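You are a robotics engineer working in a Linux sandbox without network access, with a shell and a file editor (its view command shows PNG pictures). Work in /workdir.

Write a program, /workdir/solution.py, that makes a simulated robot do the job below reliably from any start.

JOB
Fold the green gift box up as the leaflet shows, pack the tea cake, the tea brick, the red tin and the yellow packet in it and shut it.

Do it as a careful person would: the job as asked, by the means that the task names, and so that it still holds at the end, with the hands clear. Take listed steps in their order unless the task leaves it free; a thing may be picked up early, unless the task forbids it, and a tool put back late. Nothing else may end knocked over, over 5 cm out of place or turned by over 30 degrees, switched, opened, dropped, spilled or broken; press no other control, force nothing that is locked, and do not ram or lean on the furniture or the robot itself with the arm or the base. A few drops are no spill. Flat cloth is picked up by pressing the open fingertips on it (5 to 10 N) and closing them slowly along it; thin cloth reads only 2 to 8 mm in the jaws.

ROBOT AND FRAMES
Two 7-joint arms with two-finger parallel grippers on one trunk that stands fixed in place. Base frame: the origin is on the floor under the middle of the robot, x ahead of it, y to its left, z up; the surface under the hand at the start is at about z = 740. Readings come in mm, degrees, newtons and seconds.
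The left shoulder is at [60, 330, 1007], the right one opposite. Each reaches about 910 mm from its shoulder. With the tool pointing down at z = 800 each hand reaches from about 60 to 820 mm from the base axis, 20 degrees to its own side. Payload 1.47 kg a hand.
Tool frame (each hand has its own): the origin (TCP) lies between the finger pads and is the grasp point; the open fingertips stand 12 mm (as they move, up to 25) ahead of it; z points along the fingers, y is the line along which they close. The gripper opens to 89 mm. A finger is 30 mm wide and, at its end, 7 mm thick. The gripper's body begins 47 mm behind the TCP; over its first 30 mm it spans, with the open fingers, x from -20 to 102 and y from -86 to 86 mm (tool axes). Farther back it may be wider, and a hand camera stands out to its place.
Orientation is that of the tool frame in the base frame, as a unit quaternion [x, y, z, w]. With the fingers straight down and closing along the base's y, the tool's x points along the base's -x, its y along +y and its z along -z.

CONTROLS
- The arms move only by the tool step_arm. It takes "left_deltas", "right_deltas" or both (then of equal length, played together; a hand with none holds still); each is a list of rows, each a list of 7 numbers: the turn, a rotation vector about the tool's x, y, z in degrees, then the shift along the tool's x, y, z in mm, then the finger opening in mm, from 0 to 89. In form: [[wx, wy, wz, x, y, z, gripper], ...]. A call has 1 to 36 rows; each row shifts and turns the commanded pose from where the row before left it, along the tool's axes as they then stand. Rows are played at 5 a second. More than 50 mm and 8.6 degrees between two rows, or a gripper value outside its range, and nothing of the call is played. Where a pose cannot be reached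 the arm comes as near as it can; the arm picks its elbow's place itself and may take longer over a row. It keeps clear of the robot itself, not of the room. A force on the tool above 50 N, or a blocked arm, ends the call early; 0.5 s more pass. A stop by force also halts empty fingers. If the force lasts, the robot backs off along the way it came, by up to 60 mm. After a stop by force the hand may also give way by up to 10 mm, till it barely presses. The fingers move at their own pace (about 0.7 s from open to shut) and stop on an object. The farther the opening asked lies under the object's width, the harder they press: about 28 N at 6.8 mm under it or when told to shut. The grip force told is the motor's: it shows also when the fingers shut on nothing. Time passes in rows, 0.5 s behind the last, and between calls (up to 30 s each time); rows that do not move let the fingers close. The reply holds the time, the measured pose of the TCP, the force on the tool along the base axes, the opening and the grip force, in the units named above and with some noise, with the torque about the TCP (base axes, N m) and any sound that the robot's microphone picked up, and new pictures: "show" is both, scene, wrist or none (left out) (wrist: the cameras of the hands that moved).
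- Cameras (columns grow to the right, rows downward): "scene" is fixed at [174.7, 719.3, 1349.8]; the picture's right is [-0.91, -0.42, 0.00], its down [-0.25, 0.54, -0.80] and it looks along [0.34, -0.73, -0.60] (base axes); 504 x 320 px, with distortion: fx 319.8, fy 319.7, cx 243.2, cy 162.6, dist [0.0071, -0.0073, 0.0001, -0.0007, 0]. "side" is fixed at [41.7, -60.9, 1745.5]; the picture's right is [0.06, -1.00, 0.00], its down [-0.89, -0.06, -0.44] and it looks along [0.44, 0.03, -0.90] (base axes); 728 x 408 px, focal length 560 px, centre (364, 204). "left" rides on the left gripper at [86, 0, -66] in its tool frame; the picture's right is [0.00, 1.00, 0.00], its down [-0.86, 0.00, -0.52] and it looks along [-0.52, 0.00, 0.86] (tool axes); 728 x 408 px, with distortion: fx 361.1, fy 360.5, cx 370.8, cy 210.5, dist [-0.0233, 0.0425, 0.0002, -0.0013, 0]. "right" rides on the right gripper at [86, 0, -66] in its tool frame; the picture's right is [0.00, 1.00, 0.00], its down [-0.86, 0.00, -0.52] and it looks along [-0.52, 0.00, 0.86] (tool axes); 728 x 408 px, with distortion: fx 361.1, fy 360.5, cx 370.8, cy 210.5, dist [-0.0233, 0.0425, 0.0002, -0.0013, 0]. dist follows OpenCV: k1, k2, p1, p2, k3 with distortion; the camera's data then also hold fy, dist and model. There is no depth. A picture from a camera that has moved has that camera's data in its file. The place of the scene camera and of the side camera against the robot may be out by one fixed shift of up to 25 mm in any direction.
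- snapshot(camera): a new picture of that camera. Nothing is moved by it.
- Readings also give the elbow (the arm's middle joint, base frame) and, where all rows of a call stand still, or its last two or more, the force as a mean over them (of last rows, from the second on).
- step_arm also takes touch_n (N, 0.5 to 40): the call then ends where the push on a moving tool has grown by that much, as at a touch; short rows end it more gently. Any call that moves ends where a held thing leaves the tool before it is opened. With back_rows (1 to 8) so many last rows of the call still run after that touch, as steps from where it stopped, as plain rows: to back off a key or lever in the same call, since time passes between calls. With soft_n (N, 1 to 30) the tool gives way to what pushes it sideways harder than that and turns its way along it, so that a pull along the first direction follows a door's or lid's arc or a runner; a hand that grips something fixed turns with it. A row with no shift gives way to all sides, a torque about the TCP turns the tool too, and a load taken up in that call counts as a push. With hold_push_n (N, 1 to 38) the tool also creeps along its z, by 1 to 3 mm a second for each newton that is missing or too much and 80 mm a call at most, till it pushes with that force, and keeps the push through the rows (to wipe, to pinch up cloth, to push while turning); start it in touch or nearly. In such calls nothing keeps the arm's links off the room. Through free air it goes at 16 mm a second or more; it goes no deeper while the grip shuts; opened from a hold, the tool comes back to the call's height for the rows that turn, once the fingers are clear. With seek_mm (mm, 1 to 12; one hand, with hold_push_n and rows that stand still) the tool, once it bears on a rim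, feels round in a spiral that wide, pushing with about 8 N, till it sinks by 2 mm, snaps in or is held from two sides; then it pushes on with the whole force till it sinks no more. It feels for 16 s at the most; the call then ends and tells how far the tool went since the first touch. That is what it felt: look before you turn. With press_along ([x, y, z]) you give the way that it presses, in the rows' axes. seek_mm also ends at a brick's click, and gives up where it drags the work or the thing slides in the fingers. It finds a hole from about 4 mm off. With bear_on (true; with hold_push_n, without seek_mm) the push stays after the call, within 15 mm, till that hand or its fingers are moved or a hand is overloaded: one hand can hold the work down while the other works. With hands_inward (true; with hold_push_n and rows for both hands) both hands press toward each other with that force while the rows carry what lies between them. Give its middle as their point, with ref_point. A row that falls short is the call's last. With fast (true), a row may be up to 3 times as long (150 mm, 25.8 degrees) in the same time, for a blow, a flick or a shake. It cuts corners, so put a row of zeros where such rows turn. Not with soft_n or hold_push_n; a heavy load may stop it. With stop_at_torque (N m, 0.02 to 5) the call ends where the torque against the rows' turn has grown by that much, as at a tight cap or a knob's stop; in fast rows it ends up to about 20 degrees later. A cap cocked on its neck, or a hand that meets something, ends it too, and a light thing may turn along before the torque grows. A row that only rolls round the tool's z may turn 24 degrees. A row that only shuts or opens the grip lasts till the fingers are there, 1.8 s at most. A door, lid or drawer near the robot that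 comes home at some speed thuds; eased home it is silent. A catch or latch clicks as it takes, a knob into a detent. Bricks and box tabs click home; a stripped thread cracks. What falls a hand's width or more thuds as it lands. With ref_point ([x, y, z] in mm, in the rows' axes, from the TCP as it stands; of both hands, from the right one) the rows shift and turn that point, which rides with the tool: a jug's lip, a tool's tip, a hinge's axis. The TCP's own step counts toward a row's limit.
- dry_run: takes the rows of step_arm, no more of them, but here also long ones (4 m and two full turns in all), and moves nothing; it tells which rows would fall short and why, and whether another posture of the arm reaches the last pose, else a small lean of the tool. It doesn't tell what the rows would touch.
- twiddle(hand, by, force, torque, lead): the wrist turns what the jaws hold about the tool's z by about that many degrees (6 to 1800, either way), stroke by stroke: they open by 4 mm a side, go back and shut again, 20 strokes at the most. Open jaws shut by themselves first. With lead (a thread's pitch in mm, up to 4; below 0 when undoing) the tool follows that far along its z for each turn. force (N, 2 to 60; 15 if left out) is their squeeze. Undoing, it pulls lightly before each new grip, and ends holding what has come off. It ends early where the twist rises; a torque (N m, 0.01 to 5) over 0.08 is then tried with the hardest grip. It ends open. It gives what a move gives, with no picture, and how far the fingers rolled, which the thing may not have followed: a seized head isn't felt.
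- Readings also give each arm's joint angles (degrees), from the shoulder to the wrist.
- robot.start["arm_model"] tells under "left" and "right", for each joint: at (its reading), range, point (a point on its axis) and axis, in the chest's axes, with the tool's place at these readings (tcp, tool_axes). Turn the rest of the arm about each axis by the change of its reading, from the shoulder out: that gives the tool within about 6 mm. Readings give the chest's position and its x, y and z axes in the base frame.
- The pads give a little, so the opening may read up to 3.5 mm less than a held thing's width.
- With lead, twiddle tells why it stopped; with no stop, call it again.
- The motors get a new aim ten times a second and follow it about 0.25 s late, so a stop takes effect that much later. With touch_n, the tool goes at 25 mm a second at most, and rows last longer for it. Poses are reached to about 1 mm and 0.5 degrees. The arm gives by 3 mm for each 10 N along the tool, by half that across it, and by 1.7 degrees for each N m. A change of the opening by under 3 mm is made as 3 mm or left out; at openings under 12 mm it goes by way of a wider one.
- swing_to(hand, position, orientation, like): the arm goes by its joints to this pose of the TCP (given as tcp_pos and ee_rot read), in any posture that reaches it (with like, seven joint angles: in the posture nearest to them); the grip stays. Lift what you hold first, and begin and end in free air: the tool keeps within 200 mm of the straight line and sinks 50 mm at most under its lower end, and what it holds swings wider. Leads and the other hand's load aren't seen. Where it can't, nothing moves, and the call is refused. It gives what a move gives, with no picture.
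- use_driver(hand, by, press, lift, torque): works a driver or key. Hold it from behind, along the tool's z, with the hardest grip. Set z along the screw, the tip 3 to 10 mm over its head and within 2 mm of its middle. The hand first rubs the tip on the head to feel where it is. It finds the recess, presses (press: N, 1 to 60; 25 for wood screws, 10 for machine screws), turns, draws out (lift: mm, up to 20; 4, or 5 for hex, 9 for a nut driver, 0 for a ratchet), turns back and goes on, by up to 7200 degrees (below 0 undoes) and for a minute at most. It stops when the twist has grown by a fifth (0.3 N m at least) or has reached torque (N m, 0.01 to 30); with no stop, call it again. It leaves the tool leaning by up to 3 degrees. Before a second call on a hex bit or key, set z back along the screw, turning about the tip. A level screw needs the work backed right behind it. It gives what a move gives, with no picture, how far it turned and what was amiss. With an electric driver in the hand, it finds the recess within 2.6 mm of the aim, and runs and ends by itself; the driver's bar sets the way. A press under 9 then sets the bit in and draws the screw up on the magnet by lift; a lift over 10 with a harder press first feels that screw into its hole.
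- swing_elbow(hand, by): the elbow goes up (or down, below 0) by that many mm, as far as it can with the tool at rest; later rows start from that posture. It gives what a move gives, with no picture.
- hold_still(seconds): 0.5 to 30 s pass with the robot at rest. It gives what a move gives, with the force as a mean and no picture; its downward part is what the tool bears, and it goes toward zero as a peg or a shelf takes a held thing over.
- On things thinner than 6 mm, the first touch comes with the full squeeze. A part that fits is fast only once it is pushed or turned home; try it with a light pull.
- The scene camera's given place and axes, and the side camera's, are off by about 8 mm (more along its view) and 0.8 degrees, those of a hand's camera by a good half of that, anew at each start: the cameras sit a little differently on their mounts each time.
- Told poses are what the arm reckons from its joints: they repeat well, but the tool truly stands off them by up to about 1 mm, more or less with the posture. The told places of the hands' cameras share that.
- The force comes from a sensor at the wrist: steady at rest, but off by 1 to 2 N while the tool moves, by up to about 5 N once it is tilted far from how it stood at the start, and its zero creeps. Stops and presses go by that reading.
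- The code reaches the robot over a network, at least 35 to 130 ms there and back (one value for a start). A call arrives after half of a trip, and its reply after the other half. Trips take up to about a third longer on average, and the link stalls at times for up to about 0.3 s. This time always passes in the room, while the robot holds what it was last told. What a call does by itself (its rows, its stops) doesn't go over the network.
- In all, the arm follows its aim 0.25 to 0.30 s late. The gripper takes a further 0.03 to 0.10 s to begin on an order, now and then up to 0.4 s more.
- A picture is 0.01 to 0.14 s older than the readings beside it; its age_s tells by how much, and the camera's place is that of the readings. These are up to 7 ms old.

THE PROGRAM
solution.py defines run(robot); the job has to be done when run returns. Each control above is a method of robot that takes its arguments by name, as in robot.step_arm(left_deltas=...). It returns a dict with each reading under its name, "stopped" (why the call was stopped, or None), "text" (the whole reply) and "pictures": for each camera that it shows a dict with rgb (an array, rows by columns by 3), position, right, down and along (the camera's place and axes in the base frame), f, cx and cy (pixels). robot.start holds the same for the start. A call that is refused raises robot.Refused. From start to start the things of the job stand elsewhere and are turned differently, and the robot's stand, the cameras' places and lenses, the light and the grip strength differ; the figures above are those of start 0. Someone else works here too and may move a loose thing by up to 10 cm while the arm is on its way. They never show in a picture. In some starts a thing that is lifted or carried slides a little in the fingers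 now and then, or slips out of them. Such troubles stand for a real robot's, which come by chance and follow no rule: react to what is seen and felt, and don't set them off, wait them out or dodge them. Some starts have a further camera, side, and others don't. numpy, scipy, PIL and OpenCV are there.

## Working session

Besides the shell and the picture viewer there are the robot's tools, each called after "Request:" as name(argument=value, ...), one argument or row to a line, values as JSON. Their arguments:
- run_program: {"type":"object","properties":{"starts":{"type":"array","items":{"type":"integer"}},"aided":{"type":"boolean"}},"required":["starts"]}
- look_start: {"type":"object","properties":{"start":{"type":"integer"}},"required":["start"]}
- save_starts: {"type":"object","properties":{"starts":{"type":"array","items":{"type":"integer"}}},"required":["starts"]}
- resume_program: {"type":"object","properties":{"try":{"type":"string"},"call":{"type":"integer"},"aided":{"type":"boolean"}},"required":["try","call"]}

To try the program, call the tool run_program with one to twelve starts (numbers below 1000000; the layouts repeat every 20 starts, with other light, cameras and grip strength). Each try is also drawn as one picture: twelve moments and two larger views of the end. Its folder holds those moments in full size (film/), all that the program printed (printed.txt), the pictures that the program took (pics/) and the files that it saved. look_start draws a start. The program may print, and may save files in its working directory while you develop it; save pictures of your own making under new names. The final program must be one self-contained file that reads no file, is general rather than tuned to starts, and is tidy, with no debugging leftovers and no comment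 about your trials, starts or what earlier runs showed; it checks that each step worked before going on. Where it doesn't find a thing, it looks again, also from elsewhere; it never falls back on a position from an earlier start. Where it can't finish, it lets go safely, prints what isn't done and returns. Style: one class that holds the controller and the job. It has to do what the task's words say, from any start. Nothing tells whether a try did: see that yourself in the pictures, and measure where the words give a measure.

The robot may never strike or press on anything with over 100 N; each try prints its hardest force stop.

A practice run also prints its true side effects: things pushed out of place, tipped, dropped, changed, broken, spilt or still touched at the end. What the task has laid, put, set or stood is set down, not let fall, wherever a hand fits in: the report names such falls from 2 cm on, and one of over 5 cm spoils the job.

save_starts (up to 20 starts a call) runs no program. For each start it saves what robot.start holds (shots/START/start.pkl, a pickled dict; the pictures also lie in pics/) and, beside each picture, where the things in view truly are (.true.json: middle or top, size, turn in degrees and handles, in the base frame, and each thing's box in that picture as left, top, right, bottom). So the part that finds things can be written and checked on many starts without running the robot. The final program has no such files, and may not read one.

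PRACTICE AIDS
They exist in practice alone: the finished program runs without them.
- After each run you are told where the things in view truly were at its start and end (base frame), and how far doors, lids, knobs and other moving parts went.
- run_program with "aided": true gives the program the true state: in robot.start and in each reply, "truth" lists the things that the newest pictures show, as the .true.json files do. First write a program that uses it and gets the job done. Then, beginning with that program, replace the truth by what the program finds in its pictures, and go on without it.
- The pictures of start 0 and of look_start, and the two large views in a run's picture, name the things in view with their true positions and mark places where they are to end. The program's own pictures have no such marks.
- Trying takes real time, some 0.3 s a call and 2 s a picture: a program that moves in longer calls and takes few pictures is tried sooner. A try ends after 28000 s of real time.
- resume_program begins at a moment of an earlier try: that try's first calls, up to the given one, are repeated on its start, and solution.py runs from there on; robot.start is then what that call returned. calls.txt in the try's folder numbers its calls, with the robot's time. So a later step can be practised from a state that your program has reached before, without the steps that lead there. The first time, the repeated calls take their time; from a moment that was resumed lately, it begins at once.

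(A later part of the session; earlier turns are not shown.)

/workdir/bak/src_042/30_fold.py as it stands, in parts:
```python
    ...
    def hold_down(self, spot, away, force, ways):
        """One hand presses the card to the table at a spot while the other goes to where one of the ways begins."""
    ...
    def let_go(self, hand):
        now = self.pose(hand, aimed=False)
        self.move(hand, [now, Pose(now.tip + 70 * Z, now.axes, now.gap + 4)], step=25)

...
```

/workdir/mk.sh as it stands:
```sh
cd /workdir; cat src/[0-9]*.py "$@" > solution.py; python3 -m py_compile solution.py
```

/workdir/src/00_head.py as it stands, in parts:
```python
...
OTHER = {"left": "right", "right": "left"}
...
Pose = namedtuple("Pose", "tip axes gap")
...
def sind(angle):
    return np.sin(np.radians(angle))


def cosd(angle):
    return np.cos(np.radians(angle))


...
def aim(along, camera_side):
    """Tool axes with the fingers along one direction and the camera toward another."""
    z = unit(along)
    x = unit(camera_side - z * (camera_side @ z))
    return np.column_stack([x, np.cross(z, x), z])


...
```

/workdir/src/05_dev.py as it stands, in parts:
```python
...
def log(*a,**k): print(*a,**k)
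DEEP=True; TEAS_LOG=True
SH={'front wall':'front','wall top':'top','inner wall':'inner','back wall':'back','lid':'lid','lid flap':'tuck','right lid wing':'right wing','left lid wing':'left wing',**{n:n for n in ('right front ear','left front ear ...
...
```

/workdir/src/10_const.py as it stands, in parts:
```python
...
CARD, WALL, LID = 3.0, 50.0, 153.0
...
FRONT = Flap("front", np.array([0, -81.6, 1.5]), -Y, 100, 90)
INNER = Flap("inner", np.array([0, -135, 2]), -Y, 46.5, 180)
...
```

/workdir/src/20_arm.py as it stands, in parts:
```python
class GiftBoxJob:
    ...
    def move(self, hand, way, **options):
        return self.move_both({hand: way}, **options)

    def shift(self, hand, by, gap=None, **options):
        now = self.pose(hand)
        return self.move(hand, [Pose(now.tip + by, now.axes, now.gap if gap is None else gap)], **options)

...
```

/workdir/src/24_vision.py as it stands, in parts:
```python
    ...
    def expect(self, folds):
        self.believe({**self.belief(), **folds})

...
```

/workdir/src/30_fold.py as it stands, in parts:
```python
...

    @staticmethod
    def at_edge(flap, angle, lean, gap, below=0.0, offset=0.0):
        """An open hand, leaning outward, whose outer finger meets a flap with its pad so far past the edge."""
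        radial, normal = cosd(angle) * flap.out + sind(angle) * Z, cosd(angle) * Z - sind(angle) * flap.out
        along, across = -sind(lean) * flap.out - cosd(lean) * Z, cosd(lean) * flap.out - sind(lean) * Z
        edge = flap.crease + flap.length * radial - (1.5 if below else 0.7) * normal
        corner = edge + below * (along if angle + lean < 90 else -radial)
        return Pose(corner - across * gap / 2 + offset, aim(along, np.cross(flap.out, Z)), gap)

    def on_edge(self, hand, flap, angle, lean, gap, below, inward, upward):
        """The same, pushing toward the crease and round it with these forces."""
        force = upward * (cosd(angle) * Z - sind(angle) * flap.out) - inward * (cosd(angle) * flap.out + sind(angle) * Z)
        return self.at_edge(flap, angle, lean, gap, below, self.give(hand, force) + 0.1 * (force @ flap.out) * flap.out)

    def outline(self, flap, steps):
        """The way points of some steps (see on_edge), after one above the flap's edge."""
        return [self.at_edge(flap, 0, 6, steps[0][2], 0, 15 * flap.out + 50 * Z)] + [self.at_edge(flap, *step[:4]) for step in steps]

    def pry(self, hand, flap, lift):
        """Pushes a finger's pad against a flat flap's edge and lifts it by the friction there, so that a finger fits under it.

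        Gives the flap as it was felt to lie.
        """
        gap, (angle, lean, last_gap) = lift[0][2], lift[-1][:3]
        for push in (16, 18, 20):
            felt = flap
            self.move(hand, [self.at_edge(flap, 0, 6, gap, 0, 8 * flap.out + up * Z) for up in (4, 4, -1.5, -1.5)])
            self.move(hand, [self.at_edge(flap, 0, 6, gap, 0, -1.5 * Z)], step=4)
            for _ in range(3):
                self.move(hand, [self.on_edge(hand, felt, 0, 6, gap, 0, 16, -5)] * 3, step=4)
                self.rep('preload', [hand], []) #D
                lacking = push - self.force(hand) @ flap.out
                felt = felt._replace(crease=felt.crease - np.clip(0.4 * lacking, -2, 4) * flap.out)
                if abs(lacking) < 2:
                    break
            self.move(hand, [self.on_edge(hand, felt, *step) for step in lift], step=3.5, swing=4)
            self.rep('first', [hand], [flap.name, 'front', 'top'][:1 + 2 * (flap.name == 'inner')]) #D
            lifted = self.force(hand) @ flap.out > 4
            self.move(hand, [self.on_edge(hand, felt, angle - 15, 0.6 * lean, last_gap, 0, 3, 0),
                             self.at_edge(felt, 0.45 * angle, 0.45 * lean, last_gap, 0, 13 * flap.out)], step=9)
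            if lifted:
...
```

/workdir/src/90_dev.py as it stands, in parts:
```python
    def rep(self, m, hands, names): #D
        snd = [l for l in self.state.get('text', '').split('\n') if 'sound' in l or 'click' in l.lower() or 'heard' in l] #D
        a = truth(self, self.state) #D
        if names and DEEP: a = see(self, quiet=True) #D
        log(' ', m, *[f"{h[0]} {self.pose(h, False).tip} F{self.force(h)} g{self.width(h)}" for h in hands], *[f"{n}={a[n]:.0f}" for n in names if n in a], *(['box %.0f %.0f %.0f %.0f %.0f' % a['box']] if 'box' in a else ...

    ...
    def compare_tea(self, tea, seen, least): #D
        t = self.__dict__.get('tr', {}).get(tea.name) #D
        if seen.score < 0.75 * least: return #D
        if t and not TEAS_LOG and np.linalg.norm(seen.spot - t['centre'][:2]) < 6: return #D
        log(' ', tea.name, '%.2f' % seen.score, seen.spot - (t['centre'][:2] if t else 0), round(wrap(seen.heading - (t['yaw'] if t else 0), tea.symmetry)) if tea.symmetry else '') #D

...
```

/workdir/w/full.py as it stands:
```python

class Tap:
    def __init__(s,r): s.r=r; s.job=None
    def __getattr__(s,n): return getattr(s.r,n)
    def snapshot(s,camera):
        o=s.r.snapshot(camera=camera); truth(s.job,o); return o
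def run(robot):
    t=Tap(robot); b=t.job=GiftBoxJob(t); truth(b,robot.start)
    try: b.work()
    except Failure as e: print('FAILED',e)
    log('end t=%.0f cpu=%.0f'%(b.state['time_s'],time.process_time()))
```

```bash
cd /workdir; grep -v "tea brick\|tea cake\|red tin\|yellow packet" runs/045_start40/printed.txt | cut -c1-220 | head -70; cd w; python3 res.py 045
```

```text
== turn the back ears in t=259 cpu=1
pair 26 ('left', 22, 22, 65, 0, 1, 0)
  hover mis 0.002 vs truth 3.9 1.9 0.8 vs last 3.6 2.1 0.9
  press l [   0.2 -104.1   10.4] F[ 1.   1.  21.9] g62.4 box 445 86 741 177 0
  hover mis 0.001 vs truth 1.1 1.7 0.1 vs last 0.8 1.9 0.3
  over r [61.2 50.1 19.1] F[-1.  -0.1  0.2] g0.0 right back ear=160 box 446 86 742 177 0
  over r [-62.8  49.   21.1] F[0.4 0.7 0.5] g0.0 left back ear=154 box 446 86 742 177 0
  look mis 0.002 vs truth 0.2 0.8 0.3 vs last 0.8 1.0 0.4 rs=89/83 ls=78/77 rfe=-38/-36 lfe=-13/-12 rbe=95/94 lbe=92/154
== turn the front ears in t=326 cpu=9
pair 22 ('right', 22, 18, 69, 0, 1, 0)
  hover mis 0.001 vs truth -0.6 0.6 0.3 vs last -0.8 -0.2 -0.0
  press r [  1.3 109.4   9.5] F[ 0.4 -1.6 18.6] g61.6 box 446 86 741 177 0
  hover mis 0.002 vs truth 2.7 -0.2 0.3 vs last 2.5 -1.0 -0.0
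  over l [ 61.6 -50.6  19.4] F[-0.3 -0.8  0. ] g0.0 right front ear=157 box 446 86 741 177 0
  over l [-66.3 -50.1  23.6] F[ 0.5 -0.7 -0.1] g0.0 left front ear=158 box 446 86 741 177 0
  look mis 0.001 vs truth 0.1 0.2 0.3 vs last -0.1 -0.6 -0.0 rs=87/82 ls=74/74 rfe=91/93 lfe=92/93 rbe=95/94 lbe=91/90
== roll the front wall over t=402 cpu=18
pair 26 ('right', 22, 25, 41, 0, 1, 0)
  hover mis 0.001 vs truth -0.5 -1.3 -0.2 vs last -0.6 -1.5 -0.5
  press r [ 1.5 45.4  9.2] F[ 1.9  5.7 33.8] g32.0 box 446 86 741 177 0
  hover mis 0.002 vs truth -0.1 -0.8 0.6 vs last -0.1 -1.0 0.3
  preload l [   0.7 -149.9    2. ] F[ -2.1 -12.7   0.4] g58.1 box 446 86 741 177 0
  preload l [   0.8 -149.7    2.1] F[ -2.  -13.6  -0.2] g58.5 box 446 86 741 177 0
  preload l [   0.9 -149.6    1.7] F[ -0.9 -15.4   1.6] g58.9 box 446 86 741 178 0
  first l [   1.3 -128.8   49.1] F[ 0.3 -8.2  7.5] g57.7 inner=43 front=6 top=10 box 446 86 741 178 0
  second l [ -0.3 -85.   80.9] F[ 0.8 -2.3  1.1] g40.2 front=51 top=12 inner=43 right side=82 left side=74 right front ear=93 left front ear=93 box 446 86 741 178 0
  outside l [   0.3 -209.3   32.7] F[0.1 0.2 0.3] g45.6 front=21 top=1 inner=21 right side=82 left side=74 right front ear=93 left front ear=93 box 446 86 741 178 0
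  up l [ -0.7 -90.2  80.5] F[ 0.6 -1.1  0.6] g45.2 front=91 top=7 inner=32 right side=83 left side=74 right front ear=93 left front ear=93 box 446 86 741 178 0
  roll l [ -1.2 -64.   45.8] F[0.5 0.2 7.7] g48.8 front=86 top=11 inner=78 right side=83 left side=78 right front ear=93 left front ear=91 box 446 86 741 178 0
  roll l [ -2.7 -71.2  14.6] F[ 1.1 -9.  13.2] g38.6 front=90 top=7 inner=80 right side=82 left side=78 right front ear=93 left front ear=93 box 446 86 741 178 0
  clamp l [ -2.8 -75.7  12.6] F[-0.6 -0.3 11.8] g36.3 front=86 top=7 inner=90 right side=82 left side=79 right front ear=93 left front ear=91 box 446 86 741 178 0
CUT [] stopped in row 2 (left hand): the held thing left the tool; the commanded pose is now the measured one
  look mis 0.001 vs truth 1.2 0.5 -0.6 vs last 0.1 -2.7 0.1 front=42/51 top=68/2 inner=105/49 rs=85/83 ls=80/79 rfe=90/92 lfe=90/92 rbe=95/94 lbe=91/90
== roll the front wall over t=479 cpu=39
pair 26 ('right', 22, 25, 53, 0, 1, 0)
  hover mis 0.003 vs truth 0.8 -0.5 -0.7 vs last -0.4 -1.0 -0.1
  press r [ 1.  44.8  9.2] F[ 2.   6.7 34.8] g32.8 box 445 83 741 178 0
  hover mis 0.011 vs truth 0.3 -4.6 -0.6 vs last -0.9 -4.1 0.0
  outside l [  -1.1 -105.9   14.6] F[ 5.3 -6.  22.3] g17.6 front=-0 top=0 inner=146 right side=83 left side=79 right front ear=92 left front ear=92 box 446 84 741 178 0
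CUT [] stopped in row 4 (left hand): the held thing left the tool; the commanded pose is now the measured one
  up l [ -0.2 -65.2  25.5] F[ 0.5 -0.3  1.4] g35.5 front=22 top=6 inner=148 right side=83 left side=79 right front ear=92 left front ear=92 box 446 84 741 178 0
  roll l [ -0.2 -65.2  25.5] F[ 0.5 -0.3  1.4] g35.5 front=22 top=6 inner=148 right side=83 left side=79 right front ear=92 left front ear=92 box 446 84 741 178 0
  roll l [ -0.5 -67.2  10.1] F[ 0.9 -1.   4.7] g31.2 front=16 top=20 inner=155 right side=83 left side=79 right front ear=92 left front ear=92 box 446 84 741 178 0
  clamp l [ -0.3 -77.5   5.5] F[-0.6  1.4  2.2] g0.0 front=9 top=15 inner=154 right side=83 left side=79 right front ear=92 left front ear=92 box 445 84 741 178 0
  look mis 0.001 vs truth 1.1 0.6 -0.4 vs last -0.1 5.1 0.2 front=4/15 top=18/7 inner=90/91 rs=85/83 ls=80/79 rfe=91/92 lfe=90/92 rbe=94/94 lbe=91/90
== roll the front wall over t=546 cpu=62
pair 26 ('right', 22, 25, 45, 0, 1, 0)
  hover mis 0.002 vs truth 1.0 -1.5 -0.7 vs last -0.1 -2.1 -0.4
  press r [ 1.5 44.7  9.3] F[ 2.   5.  34.4] g31.6 box 445 88 741 178 0
  hover mis 0.011 vs truth 0.3 -4.5 0.0 vs last 0.2 -5.0 0.4
  outside l [  -0.6 -170.6   35. ] F[0.2 0.2 0. ] g45.6 front=15 top=7 inner=91 right side=83 left side=79 right front ear=92 left front ear=92 box 446 88 741 178 0
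  up l [ -0.7 -65.6  36.5] F[-0.4 -0.4  1.2] g37.1 front=31 top=11 inner=131 right side=83 left side=79 right front ear=92 left front ear=92 box 446 88 741 178 0
  roll l [ -0.7 -65.6  36.5] F[-0.4 -0.4  1.2] g37.1 front=31 top=11 inner=131 right side=83 left side=79 right front ear=92 left front ear=92 box 446 88 741 178 0
  roll l [ -0.9 -68.2  11.7] F[ 1.  -0.7  3.5] g30.8 front=15 top=18 inner=154 right side=83 left side=79 right front ear=92 left front ear=92 box 446 88 741 178 0
  clamp l [ -0.9 -77.8   7.4] F[-1.2  0.1  1.9] g0.0 front=12 top=13 inner=154 right side=83 left side=79 right front ear=92 left front ear=92 box 446 88 741 178 0
  look mis 0.001 vs truth 0.7 0.8 -0.3 vs last -0.4 0.2 0.0 front=4/14 top=-2/8 inner=111/92 rs=84/83 ls=80/79 rfe=93/92 lfe=90/92 rbe=94/94 lbe=90/90
== roll the front wall over t=616 cpu=83
pair 26 ('right', 22, 25, 45, 0, 1, 0)
  hover mis 0.002 vs truth 0.7 -1.7 -1.1 vs last 0.1 -2.5 -0.8
  press r [ 2.3 44.2  9.2] F[ 1.8  5.  34.1] g32.4 box 445 88 741 178 0
  hover mis 0.010 vs truth 1.6 -4.6 0.8 vs last 0.9 -5.4 1.2
  outside l [   0.7 -170.6   34.2] F[-0.   0.3  0.2] g45.6 front=14 top=8 inner=92 right side=83 left side=79 right front ear=92 left front ear=92 box 445 88 741 178 0
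  up l [ -0.8 -64.4  35. ] F[-0.5 -0.5  1. ] g37.1 front=29 top=11 inner=133 right side=83 left side=79 right front ear=92 left front ear=92 box 445 88 741 178 0
  roll l [ -0.8 -64.4  35. ] F[-0.5 -0.5  1. ] g37.1 front=29 top=11 inner=133 right side=83 left side=79 right front ear=92 left front ear=92 box 445 88 741 178 0
  roll l [ -0.1 -68.3  11.1] F[-0.7 -0.5  3.7] g30.4 front=14 top=19 inner=154 right side=83 left side=79 right front ear=92 left front ear=92 box 445 89 741 178 0
  clamp l [ -0.1 -77.8   7.1] F[-0.3  1.1  1.6] g0.0 front=11 top=14 inner=154 right side=83 left side=79 right front ear=92 left front ear=92 box 445 89 741 178 0
  look mis 0.001 vs truth 0.7 0.9 0.2 vs last -4.0 0.1 -0.4 front=3/14 top=3/8 inner=107/92 rs=83/82 ls=80/79 rfe=94/92 lfe=92/92 rbe=93/92 lbe=90/90
FAILED could not roll the front wall over
end t=687 cpu=105
0326.4 149 x=446 y=87 yaw=177 rs=89 ls=78 rfe=-38 lfe=-13 rbe=95 lbe=92 {}
0402.4 176 x=446 y=86 yaw=177 rs=87 ls=74 rfe=91 lfe=92 rbe=95 lbe=91 {}
0478.6 218 x=446 y=84 yaw=177 front=42 top=68 inner=105 rs=85 ls=80 rfe=90 lfe=90 rbe=95 lbe=91 {}
0545.9 249 x=446 y=89 yaw=178 front=4 top=18 inner=90 rs=85 ls=80 rfe=91 lfe=90 rbe=94 lbe=91 {}
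0616.0 279 x=446 y=89 yaw=178 front=4 top=-2 inner=111 rs=84 ls=80 rfe=93 lfe=90 rbe=94 lbe=90 {}
0687.3 309 x=442 y=89 yaw=177 front=3 top=3 inner=107 rs=83 ls=80 rfe=94 lfe=92 rbe=93 lbe=90 {}
```

```bash
cd /workdir && for r in 031 032 033 034 035 036 037; do echo "--- $r"; grep -v "^SEE" runs/${r}_*/printed.txt | cut -c1-190 | head -40; done 2>/dev/null | head -150
```

```text
--- 031
pair 27 ('right', 24, 25, 38, (2, 0))
holding r [ 2.1 44.7  9.2] F[ 1.4 -1.  30.5] g62.8 box 440 85 741 -177 0
preload l [  -0.6 -150.4    3.5] F[-0.6 -8.   4.6] g58.0 FW=-0 WT=1 IW=-0 RS=77 LS=70 RFE=83 LFE=82 box 440 84 741 -177 0
first l [   1.3 -121.4   75.3] F[ 0.1 -0.  -0.1] g56.4 FW=1 WT=-0 IW=-0 RS=77 LS=70 RFE=83 LFE=82 box 439 84 741 -177 0
second l [ -0.2 -85.9  92. ] F[ 0.1 -0.1  0. ] g40.4 FW=1 WT=-0 IW=-0 RS=77 LS=70 RFE=83 LFE=82 box 439 84 741 -177 0
outside l [  -0.2 -201.1   43.2] F[-0.2 -0.3 -0.2] g44.4 FW=1 WT=-0 IW=-0 RS=77 LS=70 RFE=83 LFE=82 box 440 84 741 -177 0
up l [   0.3 -110.4   86.1] F[ 0.1 -0.1 -0.3] g44.4 FW=1 WT=-0 IW=-0 RS=77 LS=70 RFE=83 LFE=82 box 440 84 741 -177 0
roll l [  0.1 -82.   77.3] F[-0.2  0.  -0.3] g44.4 FW=1 WT=-0 IW=-0 RS=77 LS=70 RFE=83 LFE=82 box 440 84 741 -177 0
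roll l [ -0.2 -68.6  55.8] F[-0.2  0.  -0.2] g44.4 FW=1 WT=-0 IW=-0 RS=77 LS=70 RFE=83 LFE=82 box 440 84 741 -177 0
roll l [  0.3 -65.2  39.3] F[-0.  -0.1 -0.5] g35.2 FW=1 WT=-0 IW=-0 RS=77 LS=70 RFE=83 LFE=82 box 440 84 741 -177 0
roll l [  0.2 -68.5  26.4] F[-0.2  0.1 -0.3] g29.2 FW=1 WT=-0 IW=-0 RS=77 LS=70 RFE=83 LFE=81 box 440 84 741 -177 0
roll l [  0.1 -73.5  16.8] F[-0.2  0.1 -0.5] g18.4 FW=1 WT=-0 IW=-0 RS=77 LS=70 RFE=83 LFE=81 box 440 84 741 -177 0
roll l [  0.4 -78.   13.3] F[ 0.2 -0.  -0.5] g10.0 FW=1 WT=-0 IW=-0 RS=77 LS=70 RFE=83 LFE=81 box 440 84 741 -177 0
clamp l [  0.3 -78.   13.3] F[-0.1 -0.1 -0.4] g0.0 FW=1 WT=-0 IW=-0 RS=77 LS=70 RFE=83 LFE=81 box 440 84 741 -177 0
62.4
right_finger_force: 10.9
right_joint angles: [32.1, 24.4, 7.8, 126.0, 64.9, 23.3, 65.8]
right_elbow: [198.9, -234.9, 1251.9]
left joints allow a turn about the tool's z of: [250.0, -150.0]
chest position: [-0.5, 0.0, 1007.0]
chest axes: [[1.0, 0.0, 0.0005], [0.0, 1.0, 0.0], [-0.0005, 0.0, 1.0]]
open l [  0.3 -78.2  13.2] F[-0.2 -0.4 -0.4] g30.0 FW=1 WT=-0 IW=-0 RS=77 LS=70 RFE=83 LFE=81 box 440 84 741 -177 0
--- 032
down l [  -0.6 -161.     3.7] F[ 1.3 -0.3  5. ] g56.4 FW=-0 box 440 84 741 -177 0
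pre l [  -0.6 -150.5    3.2] F[ -1.8 -12.6   3. ] g58.8 FW=-0 box 440 84 741 -177 0
(0, 3.7, 16, -2) l [  -0.  -149.7    2.1] F[ -1.2 -11.7  -0.1] g58.4 FW=0 box 439 83 741 -176 0
    0.0 0.7 0.2
(0.5, 3.5, 16, 0) l [   0.2 -149.1    3.4] F[ -1.  -12.   -0.2] g58.4 FW=1 box 439 83 741 -176 0
    0.6 0.7 0.2
(1, 3, 16, 1) l [  -0.  -148.9    3.8] F[ -0.1 -11.4  -0.2] g58.4 FW=1 box 439 83 741 -176 0
    1.0 0.7 0.5
(2, 2, 16, 1) l [   0.2 -149.     5. ] F[  0.  -10.8   0. ] g58.4 FW=1 box 440 82 741 -176 0
    1.2 1.4 1.2
(3, 1, 16, 1) l [  -0.2 -148.5    6.3] F[  0.  -11.1   0.5] g58.4 FW=2 box 440 82 741 -176 0
    1.5 2.2 2.0
(4, 0, 16, 1) l [   0.  -148.4    8. ] F[ -0.7 -10.    0.3] g58.0 FW=2 box 440 82 741 -176 0
    2.0 2.9 2.6
(6, -1, 16, 2) l [  -0.3 -147.9   11. ] F[  0.2 -10.2   0.9] g58.0 FW=3 box 440 82 741 -176 0
    2.7 4.3 4.0
(10, -2, 16, 2) l [  -0.2 -146.6   17.1] F[-0.6 -8.7  1.3] g58.0 FW=4 box 440 82 741 -176 0
    4.1 7.0 6.6
(15, -2, 16, 2) l [  -0.2 -144.2   24.9] F[-1.1 -9.   1.5] g58.0 FW=7 box 440 82 741 -176 0
    6.9 9.2 8.6
--- 033
pair 27 ('right', 24, 25, 38, (2, 0))
holding r [ 2.1 44.4  9.4] F[ 2.  -1.5 30.6] g62.0 box 440 84 741 -177 0
preload l [  -0.3 -149.6    3.3] F[ -2.1 -12.1   2.7] g58.4 FW=-0 WT=1 IW=-0 RS=77 LS=70 RFE=83 LFE=82 box 440 84 741 -177 0
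first l [   0.5 -148.1    7.8] F[-0.8 -9.9  0.4] g58.0 FW=2 WT=3 IW=2 RS=77 LS=70 RFE=83 LFE=82 box 440 83 741 -176 0
first l [   2.4 -118.2   72.2] F[0.1 0.1 0. ] g56.4 FW=1 WT=-1 IW=-1 RS=77 LS=70 RFE=83 LFE=81 box 440 83 741 -176 0
second l [ -0.2 -85.7  87.8] F[ 0.1 -0.   0.1] g40.4 FW=1 WT=-1 IW=-1 RS=77 LS=70 RFE=83 LFE=81 box 440 83 741 -176 0
outside l [  -0.  -202.7   41. ] F[-0.  -0.1 -0.1] g44.4 FW=1 WT=-1 IW=-1 RS=77 LS=70 RFE=83 LFE=81 box 440 83 741 -176 0
up l [  0.1 -86.4  79.9] F[ 0.2 -0.3 -0.1] g44.4 FW=1 WT=-1 IW=-1 RS=77 LS=70 RFE=83 LFE=81 box 440 83 741 -176 0
roll l [ -0.2 -75.6  69.8] F[-0.  -0.4 -0.1] g44.4 FW=1 WT=-1 IW=-1 RS=77 LS=70 RFE=83 LFE=81 box 440 83 741 -176 0
roll l [ -0.1 -69.   54.2] F[-0.1 -0.1  0. ] g44.4 FW=1 WT=-1 IW=-1 RS=77 LS=70 RFE=83 LFE=81 box 440 83 741 -176 0
roll l [ -0.2 -66.   38.4] F[-0.  -0.2  0.1] g35.2 FW=1 WT=-1 IW=-1 RS=77 LS=70 RFE=83 LFE=81 box 440 83 741 -176 0
roll l [  0.  -68.5  24.7] F[-0.  -0.4 -0.1] g29.2 FW=1 WT=-1 IW=-1 RS=77 LS=70 RFE=83 LFE=81 box 440 83 741 -176 0
roll l [ -0.2 -74.6  15.9] F[-0.2 -0.2  0. ] g18.4 FW=1 WT=-1 IW=-1 RS=77 LS=70 RFE=83 LFE=81 box 440 83 741 -176 0
roll l [  0.4 -78.8  12. ] F[-0.1 -0.2 -0.1] g10.4 FW=1 WT=-1 IW=-1 RS=77 LS=70 RFE=83 LFE=81 box 440 83 741 -176 0
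clamp l [ -0.1 -78.9  12. ] F[-0.  -0.2 -0.1] g0.0 FW=1 WT=-1 IW=-1 RS=77 LS=70 RFE=83 LFE=81 box 440 83 741 -176 0
62.4
right_finger_force: 10.1
right_joint angles: [31.6, 24.4, 8.0, 126.1, 65.0, 23.4, 65.9]
right_elbow: [200.0, -235.0, 1252.1]
left joints allow a turn about the tool's z of: [250.0, -150.0]
chest position: [-0.6, 0.0, 1007.0]
chest axes: [[1.0, 0.0, 0.0005], [0.0, 1.0, 0.0], [-0.0005, 0.0, 1.0]]
open l [  0.1 -78.5  11.9] F[-0.  -0.3  0. ] g30.0 FW=1 WT=-1 IW=-1 RS=77 LS=70 RFE=83 LFE=81 box 440 83 741 -176 0
--- 034
(0, 3.7) tip [-179.8    0.3] edge [-181.5    2.1] F [-12.5   1. ] [-0.0, 0.6, -0.0] 84.0
(2, 2) tip [-179.     3.8] edge [-181.4    5.7] F [-11.2   0. ] [1.2, 1.3, 1.1] 83.0
(4, 1) tip [-178.5    7.3] edge [-181.1    9.3] F [-11.8   0.6] [1.6, 3.0, 2.8] 83.0
(7, 0) tip [-177.1   13.2] edge [-180.1   15.5] F [-10.7   1.1] [2.6, 5.7, 5.4] 83.0
(10, 0) tip [-175.9   18.3] edge [-179.    20.3] F [-10.2   1.2] [4.1, 7.1, 6.7] 83.0
(13, 0) tip [-174.7   23.3] edge [-177.7   25.3] F [-9.8  1.5] [5.9, 8.3, 7.8] 83.0
(16, 1) tip [-173.1   27.8] edge [-176.    30.2] F [-8.6  1.2] [7.7, 9.6, 8.9] 83.0
(19, 2) tip [-170.9   32.6] edge [-174.3   34.5] F [-7.4  1.4] [9.5, 10.6, 9.7] 83.0
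(22, 3) tip [-169.5   37.2] edge [-172.5   39. ] F [-6.4  0.8] [11.9, 11.1, 10.1] 83.0
(25, 4) tip [-167.1   41.6] edge [-170.7   42.6] F [-5.1  0.4] [13.6, 11.8, 10.7] 82.0
(28, 5) tip [-162.    45.2] edge [-181.5    1.7] F [ 0.1 -0.2] [0.7, -0.6, -0.6] 82.0
(32, 6) tip [-159.2   51.2] edge [-181.5    1.7] F [-0.2  0. ] [0.7, -0.6, -0.6] 83.0
(36, 7) tip [-156.    55.7] edge [-181.5    1.7] F [ 0.1 -0.2] [0.7, -0.6, -0.6] 83.0
(40, 8) tip [-151.6   61.1] edge [-181.5    1.7] F [-0.  -0.2] [0.7, -0.6, -0.6] 83.0
(45, 10) tip [-146.8   66.7] edge [-181.5    1.7] F [-0.1  0. ] [0.7, -0.6, -0.6] 83.0
--- 035
pair 27 ('right', 24, 25, 38, (2, 0))
holding r [ 2.  44.6  9.1] F[ 2.1 -1.6 33.8] g63.2 box 440 84 741 -177 0
preload l [   0.6 -149.8    3.4] F[ -1.4 -11.1   2.3] g58.4 FW=-0 WT=1 IW=-0 RS=77 LS=70 RFE=83 LFE=82 box 440 84 741 -177 0
first l [   0.8 -147.6    5.9] F[  0.4 -14.3   0.7] g58.8 FW=1 WT=3 IW=3 RS=77 LS=70 RFE=83 LFE=82 box 440 83 741 -177 0
first l [   0.8 -142.8   21.8] F[ -1.  -13.3   2.3] g58.8 FW=0 WT=12 IW=12 RS=77 LS=70 RFE=83 LFE=82 box 440 82 741 -176 0
first l [   1.2 -137.3   38. ] F[ -1.1 -10.9   3.6] g58.4 FW=-0 WT=23 IW=16 RS=77 LS=70 RFE=83 LFE=82 box 440 82 741 -176 0
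first l [   1.3 -134.1   47.1] F[ -1.5 -10.    4.9] g58.4 FW=-0 WT=29 IW=17 RS=77 LS=70 RFE=83 LFE=82 box 440 82 741 -176 0
free l [  -0.3 -166.9   10.3] F[0.  0.1 0. ] g40.4 FW=0 WT=10 IW=4 RS=77 LS=70 RFE=83 LFE=82 box 440 82 741 -176 0
second l [   0.1 -153.    16.1] F[ 1.5 -3.8  0. ] g40.8 FW=1 WT=13 IW=5 RS=77 LS=70 RFE=83 LFE=82 box 440 82 741 -176 0
second l [  -0.1 -136.9   45.7] F[ 0.3 -5.   1.1] g41.2 FW=9 WT=28 IW=15 RS=77 LS=70 RFE=83 LFE=82 box 440 82 741 -176 0
second l [ -0.4 -84.7  81.4] F[-0.2 -2.5  1. ] g40.8 FW=41 WT=48 IW=15 RS=77 LS=70 RFE=83 LFE=81 box 440 82 741 -176 0
outside l [   0.4 -208.6   30.7] F[-0.2  0.  -0.4] g44.4 FW=16 WT=21 IW=4 RS=77 LS=70 RFE=83 LFE=81 box 440 82 741 -176 0
up l [ -0.4 -86.7  80.5] F[ 0.2 -1.7  0.1] g44.0 FW=85 WT=37 IW=10 RS=77 LS=70 RFE=90 LFE=93 box 440 82 741 -176 0
roll l [ -1.4 -74.5  72.4] F[-0.1 -0.8  3.3] g44.4 FW=92 WT=41 IW=12 RS=78 LS=72 RFE=101 LFE=106 box 440 82 741 -176 0
roll l [ -1.7 -66.7  59.6] F[1.  0.7 6.9] g44.8 FW=92 WT=56 IW=17 RS=81 LS=79 RFE=107 LFE=113 box 440 82 741 -176 0
roll l [ -1.7 -63.3  43. ] F[0.7 0.8 5.7] g35.6 FW=91 WT=87 IW=18 RS=90 LS=92 RFE=98 LFE=104 box 440 82 741 -176 0
CUT [] stopped in row 4 (left hand): the held thing left the tool; the commanded pose is now the measured one
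roll l [ -1.6 -66.7  27.2] F[-1.   1.6  4.5] g28.4 FW=90 WT=98 IW=40 RS=90 LS=90 RFE=90 LFE=90 box 440 82 741 -176 0
roll l [ -1.7 -70.3  21.6] F[ 4.   4.6 13.5] g20.8 FW=90 WT=98 IW=59 RS=90 LS=90 RFE=90 LFE=90 box 440 83 741 -176 0
roll l [ -2.2 -71.7  21.8] F[ 6.9  7.1 21. ] g19.6 FW=89 WT=97 IW=62 RS=90 LS=90 RFE=90 LFE=90 box 440 83 741 -177 0
clamp l [ -2.4 -72.1  22.2] F[ 6.2  6.5 21.3] g19.6 FW=89 WT=96 IW=63 RS=90 LS=90 RFE=90 LFE=90 box 441 83 741 -177 0
open l [ -1.9 -75.4  14.9] F[0.4 4.2 5.9] g31.2 FW=89 WT=96 IW=63 RS=90 LS=90 RFE=90 LFE=90 box 440 83 741 -177 0
--- 036
CUT [] stopped in row 7 (left hand): the held thing left the tool; the commanded pose is now the measured one
roll l [ -0.9 -70.   22.5] F[0.6 0.3 4. ] g25.6 FW=90 WT=98 IW=50 RS=90 LS=90 RFE=90 LFE=90 box 440 82 741 -176 0
[  0.  -70.4  21. ] 25.368817353166747
close l [ -1.1 -72.8  22. ] F[0.5 1.6 3.2] g20.4 FW=90 WT=97 IW=60 RS=90 LS=90 RFE=90 LFE=90 box 440 82 741 -176 0
[]
close l [ -1.4 -74.8  22.4] F[0.7 2.7 1.7] g19.2 FW=89 WT=97 IW=62 RS=90 LS=90 RFE=90 LFE=90 box 440 83 741 -176 0
[]
close l [ -0.5 -76.5  23. ] F[0.3 3.3 0.1] g18.8 FW=89 WT=94 IW=66 RS=90 LS=90 RFE=90 LFE=90 box 440 84 742 -176 0
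[]
close l [ -1.  -76.9  23.2] F[0.7 3.7 0.8] g18.8 FW=89 WT=93 IW=67 RS=90 LS=90 RFE=90 LFE=90 box 440 85 742 -176 0
[]
close l [ -1.  -76.8  22.9] F[ 4.4 -0.3 10.8] g18.4 FW=89 WT=93 IW=68 RS=90 LS=90 RFE=90 LFE=90 box 440 85 741 -176 0
[]
open l [ -1.4 -77.4  19.4] F[-0.6  2.3  2. ] g30.4 FW=88 WT=89 IW=65 RS=89 LS=89 RFE=90 LFE=90 box 440 85 741 -176 0
--- 037
CUT [] stopped in row 9 (left hand): the held thing left the tool; the commanded pose is now the measured one
CUT [] stopped in row 3 (left hand): the held thing left the tool; the commanded pose is now the measured one
roll l [ -0.5 -68.   10.8] F[-0.9  0.9  1.8] g30.0 FW=90 WT=98 IW=53 RS=90 LS=90 RFE=90 LFE=90 box 440 82 741 -176 0
[  0.  -67.8   9.8] 30.54717353302685
close l [ -0.1 -69.6   8.7] F[ 0.4 -0.   4.4] g26.8 FW=90 WT=98 IW=58 RS=90 LS=90 RFE=90 LFE=90 box 440 82 741 -176 0
close l [ -0.4 -71.4   8.9] F[1.9 2.3 6. ] g24.0 FW=89 WT=94 IW=65 RS=90 LS=90 RFE=90 LFE=90 box 440 82 741 -176 0
close l [ -0.7 -74.1   8.7] F[0.2 3.2 5.3] g19.6 FW=89 WT=82 IW=84 RS=89 LS=89 RFE=90 LFE=90 box 440 83 741 -176 0
close l [ -1.  -78.4   9.1] F[0.4 0.6 7. ] g9.2 FW=90 WT=73 IW=107 RS=88 LS=88 RFE=90 LFE=90 box 440 82 741 -176 0
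close l [ -1.  -78.4   9.1] F[ 2.  -2.5 11.3] g9.2 FW=90 WT=73 IW=107 RS=88 LS=88 RFE=90 LFE=90 box 440 82 741 -176 0
open l [ -0.  -78.9   3.8] F[0.2 0.1 0.2] g30.4 FW=90 WT=76 IW=102 RS=88 LS=88 RFE=90 LFE=90 box 440 83 741 -176 0
```

```bash
cd /workdir && ls runs/045_start40/pics | tr '\n' ' ' | sed 's/[0-9]*_[a-z]*.json//g'; sed -n '195,220p' runs/045_start40/calls.txt | tr '\n' ';'
```

```text
 148_right.png  149_left.png  150_right.png  153_left.png  159_right.png  162_scene.png  168_scene.png  179_left.png  180_right.png  184_right.png  189_left.png  193_scene.png  198_scene.png  209_left.png  210_right.png  213_right.png  219_left.png  226_scene.png  229_scene.png  232_scene.png  234_scene.png  236_scene.png  238_scene.png  240_scene.png  252_left.png  253_right.png  258_right.png  263_left.png  265_scene.png  268_scene.png  269_scene.png  271_scene.png  273_scene.png  284_left.png  285_right.png  290_right.png  295_left.png  297_scene.png  299_scene.png  300_scene.png  302_scene.png  304_scene.png  315_left.png  316_right.png  321_right.png  326_left.png  328_scene.png  330_scene.png  331_scene.png  333_scene.png  335_scene.png  346_left.png  347_right.png 195 442.9 s step_arm;196 445.0 s step_arm;197 445.0 s snapshot;198 449.3 s step_arm;199 449.3 s snapshot;200 452.8 s step_arm;201 452.8 s snapshot;202 456.3 s step_arm;203 456.3 s snapshot;204 459.0 s step_arm;205 459.0 s snapshot;206 459.9 s step_arm;207 461.3 s step_arm;208 462.1 s step_arm;209 463.6 s step_arm;210 464.6 s step_arm;211 465.7 s step_arm;212 468.2 s swing_to;213 469.5 s swing_to;214 470.9 s step_arm;215 477.2 s swing_to;216 478.6 s step_arm;217 478.7 s snapshot;218 478.8 s snapshot;219 502.4 s swing_to;220 507.8 s swing_to;
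```

```bash
cd /workdir && python3 - <<'EOF'
s=open('src/30_fold.py').read()
i=s.index('    @staticmethod\n    def rolling(')
s=s[:i]+'''    @staticmethod
    def forward_at(angle):
        """The way that a front panel points when it is raised by an angle."""
        return sind(angle) * Z - cosd(angle) * Y

    def over_wall(self, wall, gap, offset=0.0):
        """Upright fingers that reach down to just over the front wall's top crease, the outer pad on the card."""
        top = FRONT.crease + 47.1 * self.forward_at(wall)
        return Pose(top + 1.5 * Z + max(gap - CARD, 0) / 2 * Y + offset, aim(-Z, -X), gap)

    def rolling(self, wall, bend):
        """The inner finger pushes the inner wall, ever nearer its edge, while the outer one stays outside the front wall.

        wall is the front wall's angle, bend that of the two creases along its top together.
        """
        lengths = (47.1, 6.7, np.interp(bend, [100, 150], [34, 43]), 4.5)
        pad = FRONT.crease - 3 * (Y + Z) + sum(length * self.forward_at(wall + angle)
                                               for length, angle in zip(lengths, (0, min(0.8 * bend, 97), bend, bend - 90)))
        gap = 46 if bend < 110 else pad[1] - FRONT.crease[1] + CARD / 2
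        return Pose(pad - gap / 2 * Y, aim(-Z, -X), gap)

    def fold_front(self):
        """Raises the front wall, rolls the inner wall over the ears and pinches the two together till the tabs take.

        The inner wall only gets over the ears if the wall's top crease gives first, so that one is broken in beforehand.
        """
        wall, bend = self.folds["front"], self.folds["top"] + self.folds["inner"]
        flat = wall + bend < 50
        lift = [(angle, lean, 56, 0, push, 2 * (angle > 0)) for angle, lean, push in
                ((0, 3.7, 18), (6, -1, 20), (14, -1, 22), (25, 4, 22), (35, 9, 20), (45, 15, 20), (56, 22, 20))]
        if flat:
            upright = 80
            enter = [self.at_edge(FRONT._replace(length=chord), angle, 12, 40, 11) for angle, chord in
                     ((9, 108), (9, 97), (14, 94), (22, 92), (35, 90), (55, 89), (75, 89))] + [self.over_wall(58, 46, up * Z) for up in (30, 0)]
        else:
            upright = np.clip(100 - bend, 20, 80)
            outside = (self.corners[:, 1].min() - 12 - FRONT.crease[1] + 47.1 * cosd(upright)) * Y
            enter = [self.over_wall(upright, 70, outside + up * Z) for up in (80, 0)]
        pinch = [self.over_wall(upright, gap) for gap in (46, 46, 34, 24, 14, 0, 0, 0)]
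        if upright < 80:
            pinch += [self.over_wall(angle, 0) for angle in np.linspace(upright, 80, 4)] + [self.over_wall(80, gap) for gap in (16, 16, 0, 0, 0)]
        crease = [self.over_wall(angle, 0) for angle in (70, 60, 50, 40, 30, 30, 30, 30, 38, 46)]
        push = [self.rolling(*angles) for angles in np.linspace((45, 40), (85, 55), 5)]
        behind = [self.over_wall(46, 46, up * Z - 20 * Y) for up in (0, 65)] + [push[0]._replace(tip=push[0].tip - 25 * Y + up * Z) for up in (40, -8)]
        roll = [self.rolling(np.interp(angle, [60, 104], [85, 90]), angle) for angle in (65, 78, 90, 104, 116, 128, 140, 150)]
        way = (self.outline(INNER, lift) if flat else []) + enter + pinch + crease + behind + push + roll
        hand, _ = self.hold_down([(np.array([0, 45, CARD]), Y, [(None, way)])], -9 * Y - 36 * Z, 30)
        names = ['front', 'top', 'inner', 'right side', 'left side', 'right front ear', 'left front ear'] #D
        if 2 * wall + bend < 14:
            self.pry(hand, INNER, lift)
        self.move(hand, enter, step=8)
        self.rep('enter', [hand], names) #D
        self.move(hand, pinch, step=8)
        self.rep('pinch', [hand], names) #D
        self.move(hand, crease[:-2], step=5) #D
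        self.rep('crease', [hand], names) #D
        self.move(hand, crease[-2:], step=5)
        self.move(hand, behind, step=20)
        self.rep('behind', [hand], names) #D
        self.move(hand, push, step=10)
        self.rep('up', [hand], names) #D
        self.move(hand, roll[:-4], step=4) #D
        self.rep('roll', [hand], names) #D
        self.move(hand, roll[-4:], step=4)
        self.rep('roll', [hand], names) #D
        self.move(hand, [Pose(np.array([0, -83.1 + max(gap, 10) / 2, 6]), roll[0].axes, gap) for gap in (26, 26, 20, 20, 14, 14, 0, 0, 0, 0)])
        self.rep('clamp', [hand], names) #D
        self.shift(hand, 3 * Z, gap=30)
        self.shift(hand, 70 * Z)
        self.let_go(OTHER[hand])
        self.expect({"front": 90, "top": 80, "inner": 98, "right side": 89, "left side": 89, "right front ear": 90, "left front ear": 90})
'''
open('src/30_fold.py','w').write(s)
s=open('src/05_dev.py').read().replace('TEAS_LOG=True','TEAS_LOG=False'); open('src/05_dev.py','w').write(s)
s=open('src/90_dev.py').read().replace('if seen.score < 0.75 * least: return','if seen.score < least: return'); open('src/90_dev.py','w').write(s)
EOF
cd w; python3 res.py 045 402 "b.fold_front(); b.look(['front','top','inner'],['right side'],['left side']); b.folded('front') and b.work()"
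```

```text
045_start40 call 176
```

Request:
resume_program(
  try="045_start40",
  call=176,
  aided=true,
)

```text
start 40: the program ran to its end; ended at 481 s after 48 calls; force stops 0; side effects: none; picture: runs/046_start40/film.png
truly, at the start (base frame, mm): green gift box middle [443.0, 84.0, 741.0], turned -177.0 degrees; tea cake middle [552.0, 333.0, 750.0], turned -88.0 degrees; green gift box inside top [444.0, 83.0, 743.0], turned -177.0 degrees; tea brick middle [517.0, -395.0, 749.0], turned 95.0 degrees; red tin middle [378.0, 382.0, 750.0], turned 154.0 degrees; yellow packet middle [354.0, -461.0, 750.0], turned 141.0 degrees; green gift box wall top middle [437.0, 216.0, 741.0], turned to -0.0 degrees (shut 90.0, open 0.0); green gift box front wall middle [438.0, 189.0, 741.0], turned to -0.0 degrees (shut 90.0, open 0.0); green gift box left front ear middle [548.0, 197.0, 741.0], turned to -0.0 degrees (shut 90.0, open 0.0); green gift box inner wall middle [436.0, 243.0, 741.0], turned to 0.0 degrees (shut 90.0, open 0.0); green gift box left side middle [554.0, 90.0, 741.0], turned to 0.0 degrees (shut 90.0, open 0.0); green gift box lid flap middle [458.0, -216.0, 741.0], turned to 0.0 degrees (shut 90.0, open 0.0); green gift box lid middle [453.0, -121.0, 741.0], turned to 0.0 degrees (shut 90.0, open 0.0); green gift box right lid wing middle [354.0, -129.0, 741.0], turned to 0.0 degrees (shut 90.0, open 0.0); green gift box right front ear middle [328.0, 186.0, 741.0], turned to -0.0 degrees (shut 90.0, open 0.0); green gift box left lid wing middle [554.0, -119.0, 741.0], turned to 0.0 degrees (shut 90.0, open 0.0)
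truly, at the end (base frame, mm): green gift box middle [446.0, 88.0, 741.0], turned 177.0 degrees; tea cake middle [552.0, 333.0, 750.0], turned -88.0 degrees; green gift box inside top [446.0, 86.0, 743.0], turned 177.0 degrees; tea brick middle [517.0, -395.0, 749.0], turned 95.0 degrees; red tin middle [378.0, 382.0, 750.0], turned 154.0 degrees; yellow packet middle [354.0, -461.0, 750.0], turned 141.0 degrees; green gift box inner wall middle [450.0, 183.0, 799.0], turned to 66.7 degrees (shut 90.0, open 0.0); green gift box wall top middle [451.0, 200.0, 781.0], turned to 23.2 degrees (shut 90.0, open 0.0); green gift box right front ear middle [391.0, 169.0, 766.0], turned to 88.7 degrees (shut 90.0, open 0.0); green gift box right side middle [359.0, 92.0, 765.0], turned to 87.6 degrees (shut 90.0, open 0.0); green gift box front wall middle [450.0, 184.0, 760.0], turned to 51.0 degrees (shut 90.0, open 0.0); green gift box left front ear middle [508.0, 164.0, 766.0], turned to 88.5 degrees (shut 90.0, open 0.0); green gift box right back ear middle [382.0, 14.0, 766.0], turned to 94.0 degrees (shut 90.0, open 0.0); green gift box lid flap middle [433.0, -212.0, 742.0], turned to 0.2 degrees (shut 90.0, open 0.0); green gift box left side middle [534.0, 84.0, 765.0], turned to 87.1 degrees (shut 90.0, open 0.0); green gift box left back ear middle [504.0, 7.0, 766.0], turned to 90.2 degrees (shut 90.0, open 0.0)
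truly, parts that move: green gift box wall top turns from 90 (shut) to 0 (open) degrees: -0 at the start, -0 to 52.2 on the way, 23.2 at the end; green gift box front wall turns from 90 (shut) to 0 (open) degrees: -0 at the start, -0.1 to 90.8 on the way, 51 at the end; green gift box left front ear turns from 90 (shut) to 0 (open) degrees: -0 at the start, -12.5 to 158.5 on the way, 88.5 at the end; green gift box inner wall turns from 90 (shut) to 0 (open) degrees: 0 at the start, 0 to 122 on the way, 66.7 at the end; green gift box left side turns from 90 (shut) to 0 (open) degrees: 0 at the start, 0 to 87.5 on the way, 87.1 at the end; green gift box lid flap turns from 90 (shut) to 0 (open) degrees: 0 at the start, 0 to 0.3 on the way, 0.2 at the end; green gift box lid turns from 90 (shut) to 0 (open) degrees: 0 at the start, -0.2 to 0.6 on the way, -0 at the end; green gift box right lid wing turns from 90 (shut) to 0 (open) degrees: 0 at the start, 0 to 0.2 on the way, 0.2 at the end
pair 26 ('right', 22, 25, 41, 0, 1, 0)
  hover mis 0.001 vs truth 0.1 -1.0 -0.2 vs last -0.0 -1.2 -0.4
  press r [ 2.  44.5  9.2] F[ 1.3  5.7 34.2] g32.0 box 446 86 741 177 0
  hover mis 0.004 vs truth 0.1 -1.0 0.9 vs last 0.0 -1.2 0.6
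  preload l [   1.1 -150.2    2.2] F[ -1.5 -12.4   0.1] g58.1 box 446 86 741 177 0
  preload l [   1.2 -149.9    2.5] F[ -1.3 -13.7   0.2] g58.1 box 446 86 741 177 0
  preload l [   1.5 -149.5    2.1] F[ -0.8 -15.3   0.2] g58.5 box 446 86 741 178 0
  first l [   1.7 -129.    49.1] F[-0.9 -8.1  6.9] g57.7 inner=48 front=-0 top=13 box 446 86 741 178 0
  enter l [  0.1 -86.2  43.6] F[-0.3 -3.5  2. ] g46.8 front=59 top=5 inner=26 right side=82 left side=74 right front ear=93 left front ear=93 box 446 86 741 178 0
  pinch l [  0.7 -89.6  48.7] F[ 1.2 -0.1 -0.1] g3.1 front=79 top=4 inner=7 right side=83 left side=74 right front ear=93 left front ear=93 box 446 86 741 178 0
  crease l [   0.8 -122.8   27.6] F[ 3.2 -0.2  4.8] g4.3 front=32 top=30 inner=28 right side=83 left side=74 right front ear=93 left front ear=93 box 446 86 741 178 0
  behind l [   0.6 -175.6   62.9] F[-0.   0.2  0.3] g46.0 front=41 top=12 inner=21 right side=83 left side=74 right front ear=93 left front ear=93 box 446 86 741 178 0
  up l [  0.4 -84.9  75.4] F[ 0.7 -1.4  0.5] g45.6 front=91 top=18 inner=29 right side=83 left side=74 right front ear=93 left front ear=96 box 446 86 741 178 0
  roll l [  0.3 -64.3  45. ] F[0.9 1.6 6. ] g48.0 front=86 top=30 inner=68 right side=82 left side=80 right front ear=93 left front ear=95 box 446 86 741 178 0
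  roll l [ -0.2 -63.8  18.8] F[ 4.9  1.2 20.5] g46.8 front=89 top=27 inner=109 right side=84 left side=84 right front ear=90 left front ear=90 box 446 86 741 178 0
  clamp l [ -0.4 -66.4  14.8] F[ 2.2 13.9 15.5] g42.1 front=89 top=40 inner=116 right side=86 left side=86 right front ear=90 left front ear=90 box 446 87 741 177 0
CUT [] stopped in row 1 (left hand): the held thing left the tool; the commanded pose is now the measured one
  look mis 0.001 vs truth 1.3 0.4 0.2 vs last 1.2 2.1 -0.1 front=44/51 top=89/23 inner=2/67 rs=85/88 ls=88/87 rfe=90/89 lfe=90/88 rbe=95/94 lbe=91/90
end t=481 cpu=23
```

```bash
cd /workdir && python3 - <<'EOF'
def sub(f,a,b,n=1):
    s=open(f).read(); assert s.count(a)>=1,(f,a); assert n==0 or s.count(a)==n,(f,a,s.count(a)); open(f,'w').write(s.replace(a,b))
f='src/30_fold.py'
sub(f,'''    def over_wall(self, wall, gap, offset=0.0):
        """Upright fingers that reach down to just over the front wall's top crease, the outer pad on the card."""
        top = FRONT.crease + 47.1 * self.forward_at(wall)
        return Pose(top + 1.5 * Z + max(gap - CARD, 0) / 2 * Y + offset, aim(-Z, -X), gap)
''','''    def over_wall(self, wall, gap, offset=0.0, lean=0.0):
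        """Fingers, leaning inward, that reach down to just over the front wall's top crease, the outer pad on the card."""
        up = self.forward_at(90 + lean)
        tip = FRONT.crease + 47.1 * self.forward_at(wall) + 0.7 * up + max(gap - CARD, 0) / 2 * np.cross(up, X)
        return Pose(tip + offset, aim(-up, -X), gap)
''')
sub(f,'np.interp(bend, [100, 150], [34, 43])','np.interp(bend, [80, 110, 150], [24, 34, 43])')
sub(f,'gap = 46 if bend < 110','gap = 56 if bend < 110')
sub(f,'''        crease = [self.over_wall(angle, 0) for angle in (70, 60, 50, 40, 30, 30, 30, 30, 38, 46)]
        push = [self.rolling(*angles) for angles in np.linspace((45, 40), (85, 55), 5)]
        behind = [self.over_wall(46, 46, up * Z - 20 * Y) for up in (0, 65)] + [push[0]._replace(tip=push[0].tip - 25 * Y + up * Z) for up in (40, -8)]
        roll = [self.rolling(np.interp(angle, [60, 104], [85, 90]), angle) for angle in (65, 78, 90, 104, 116, 128, 140, 150)]
''','''        crease = [self.over_wall(angle, 0, -inward * self.forward_at(angle), lean) for angle, lean, inward in
                  ((89, 0, 0), (89, 0, 0), (70, 0, 0), (55, 0, 1), (40, 3, 2), (25, 8, 3), (10, 18, 3), *[(10, 20, 3)] * 4, (28, 18, 0), (45, 16, 0))]
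        push = [self.rolling(*angles) for angles in np.linspace((45, 60), (88, 80), 5)]
        behind = ([self.over_wall(45, 56, up * Z - 14 * Y, 6) for up in (0, 0, 65)]
                  + [push[0]._replace(tip=push[0].tip - 25 * Y + up * Z) for up in (45, -5)])
        roll = [self.rolling(90, angle) for angle in (90, 104, 116, 128, 140, 150)]
''')
EOF
cd w; python3 res.py 045 402 "b.fold_front(); b.look(['front','top','inner'],['right side'],['left side']); b.folded('front') and b.work()"
```

```text
045_start40 call 176
```

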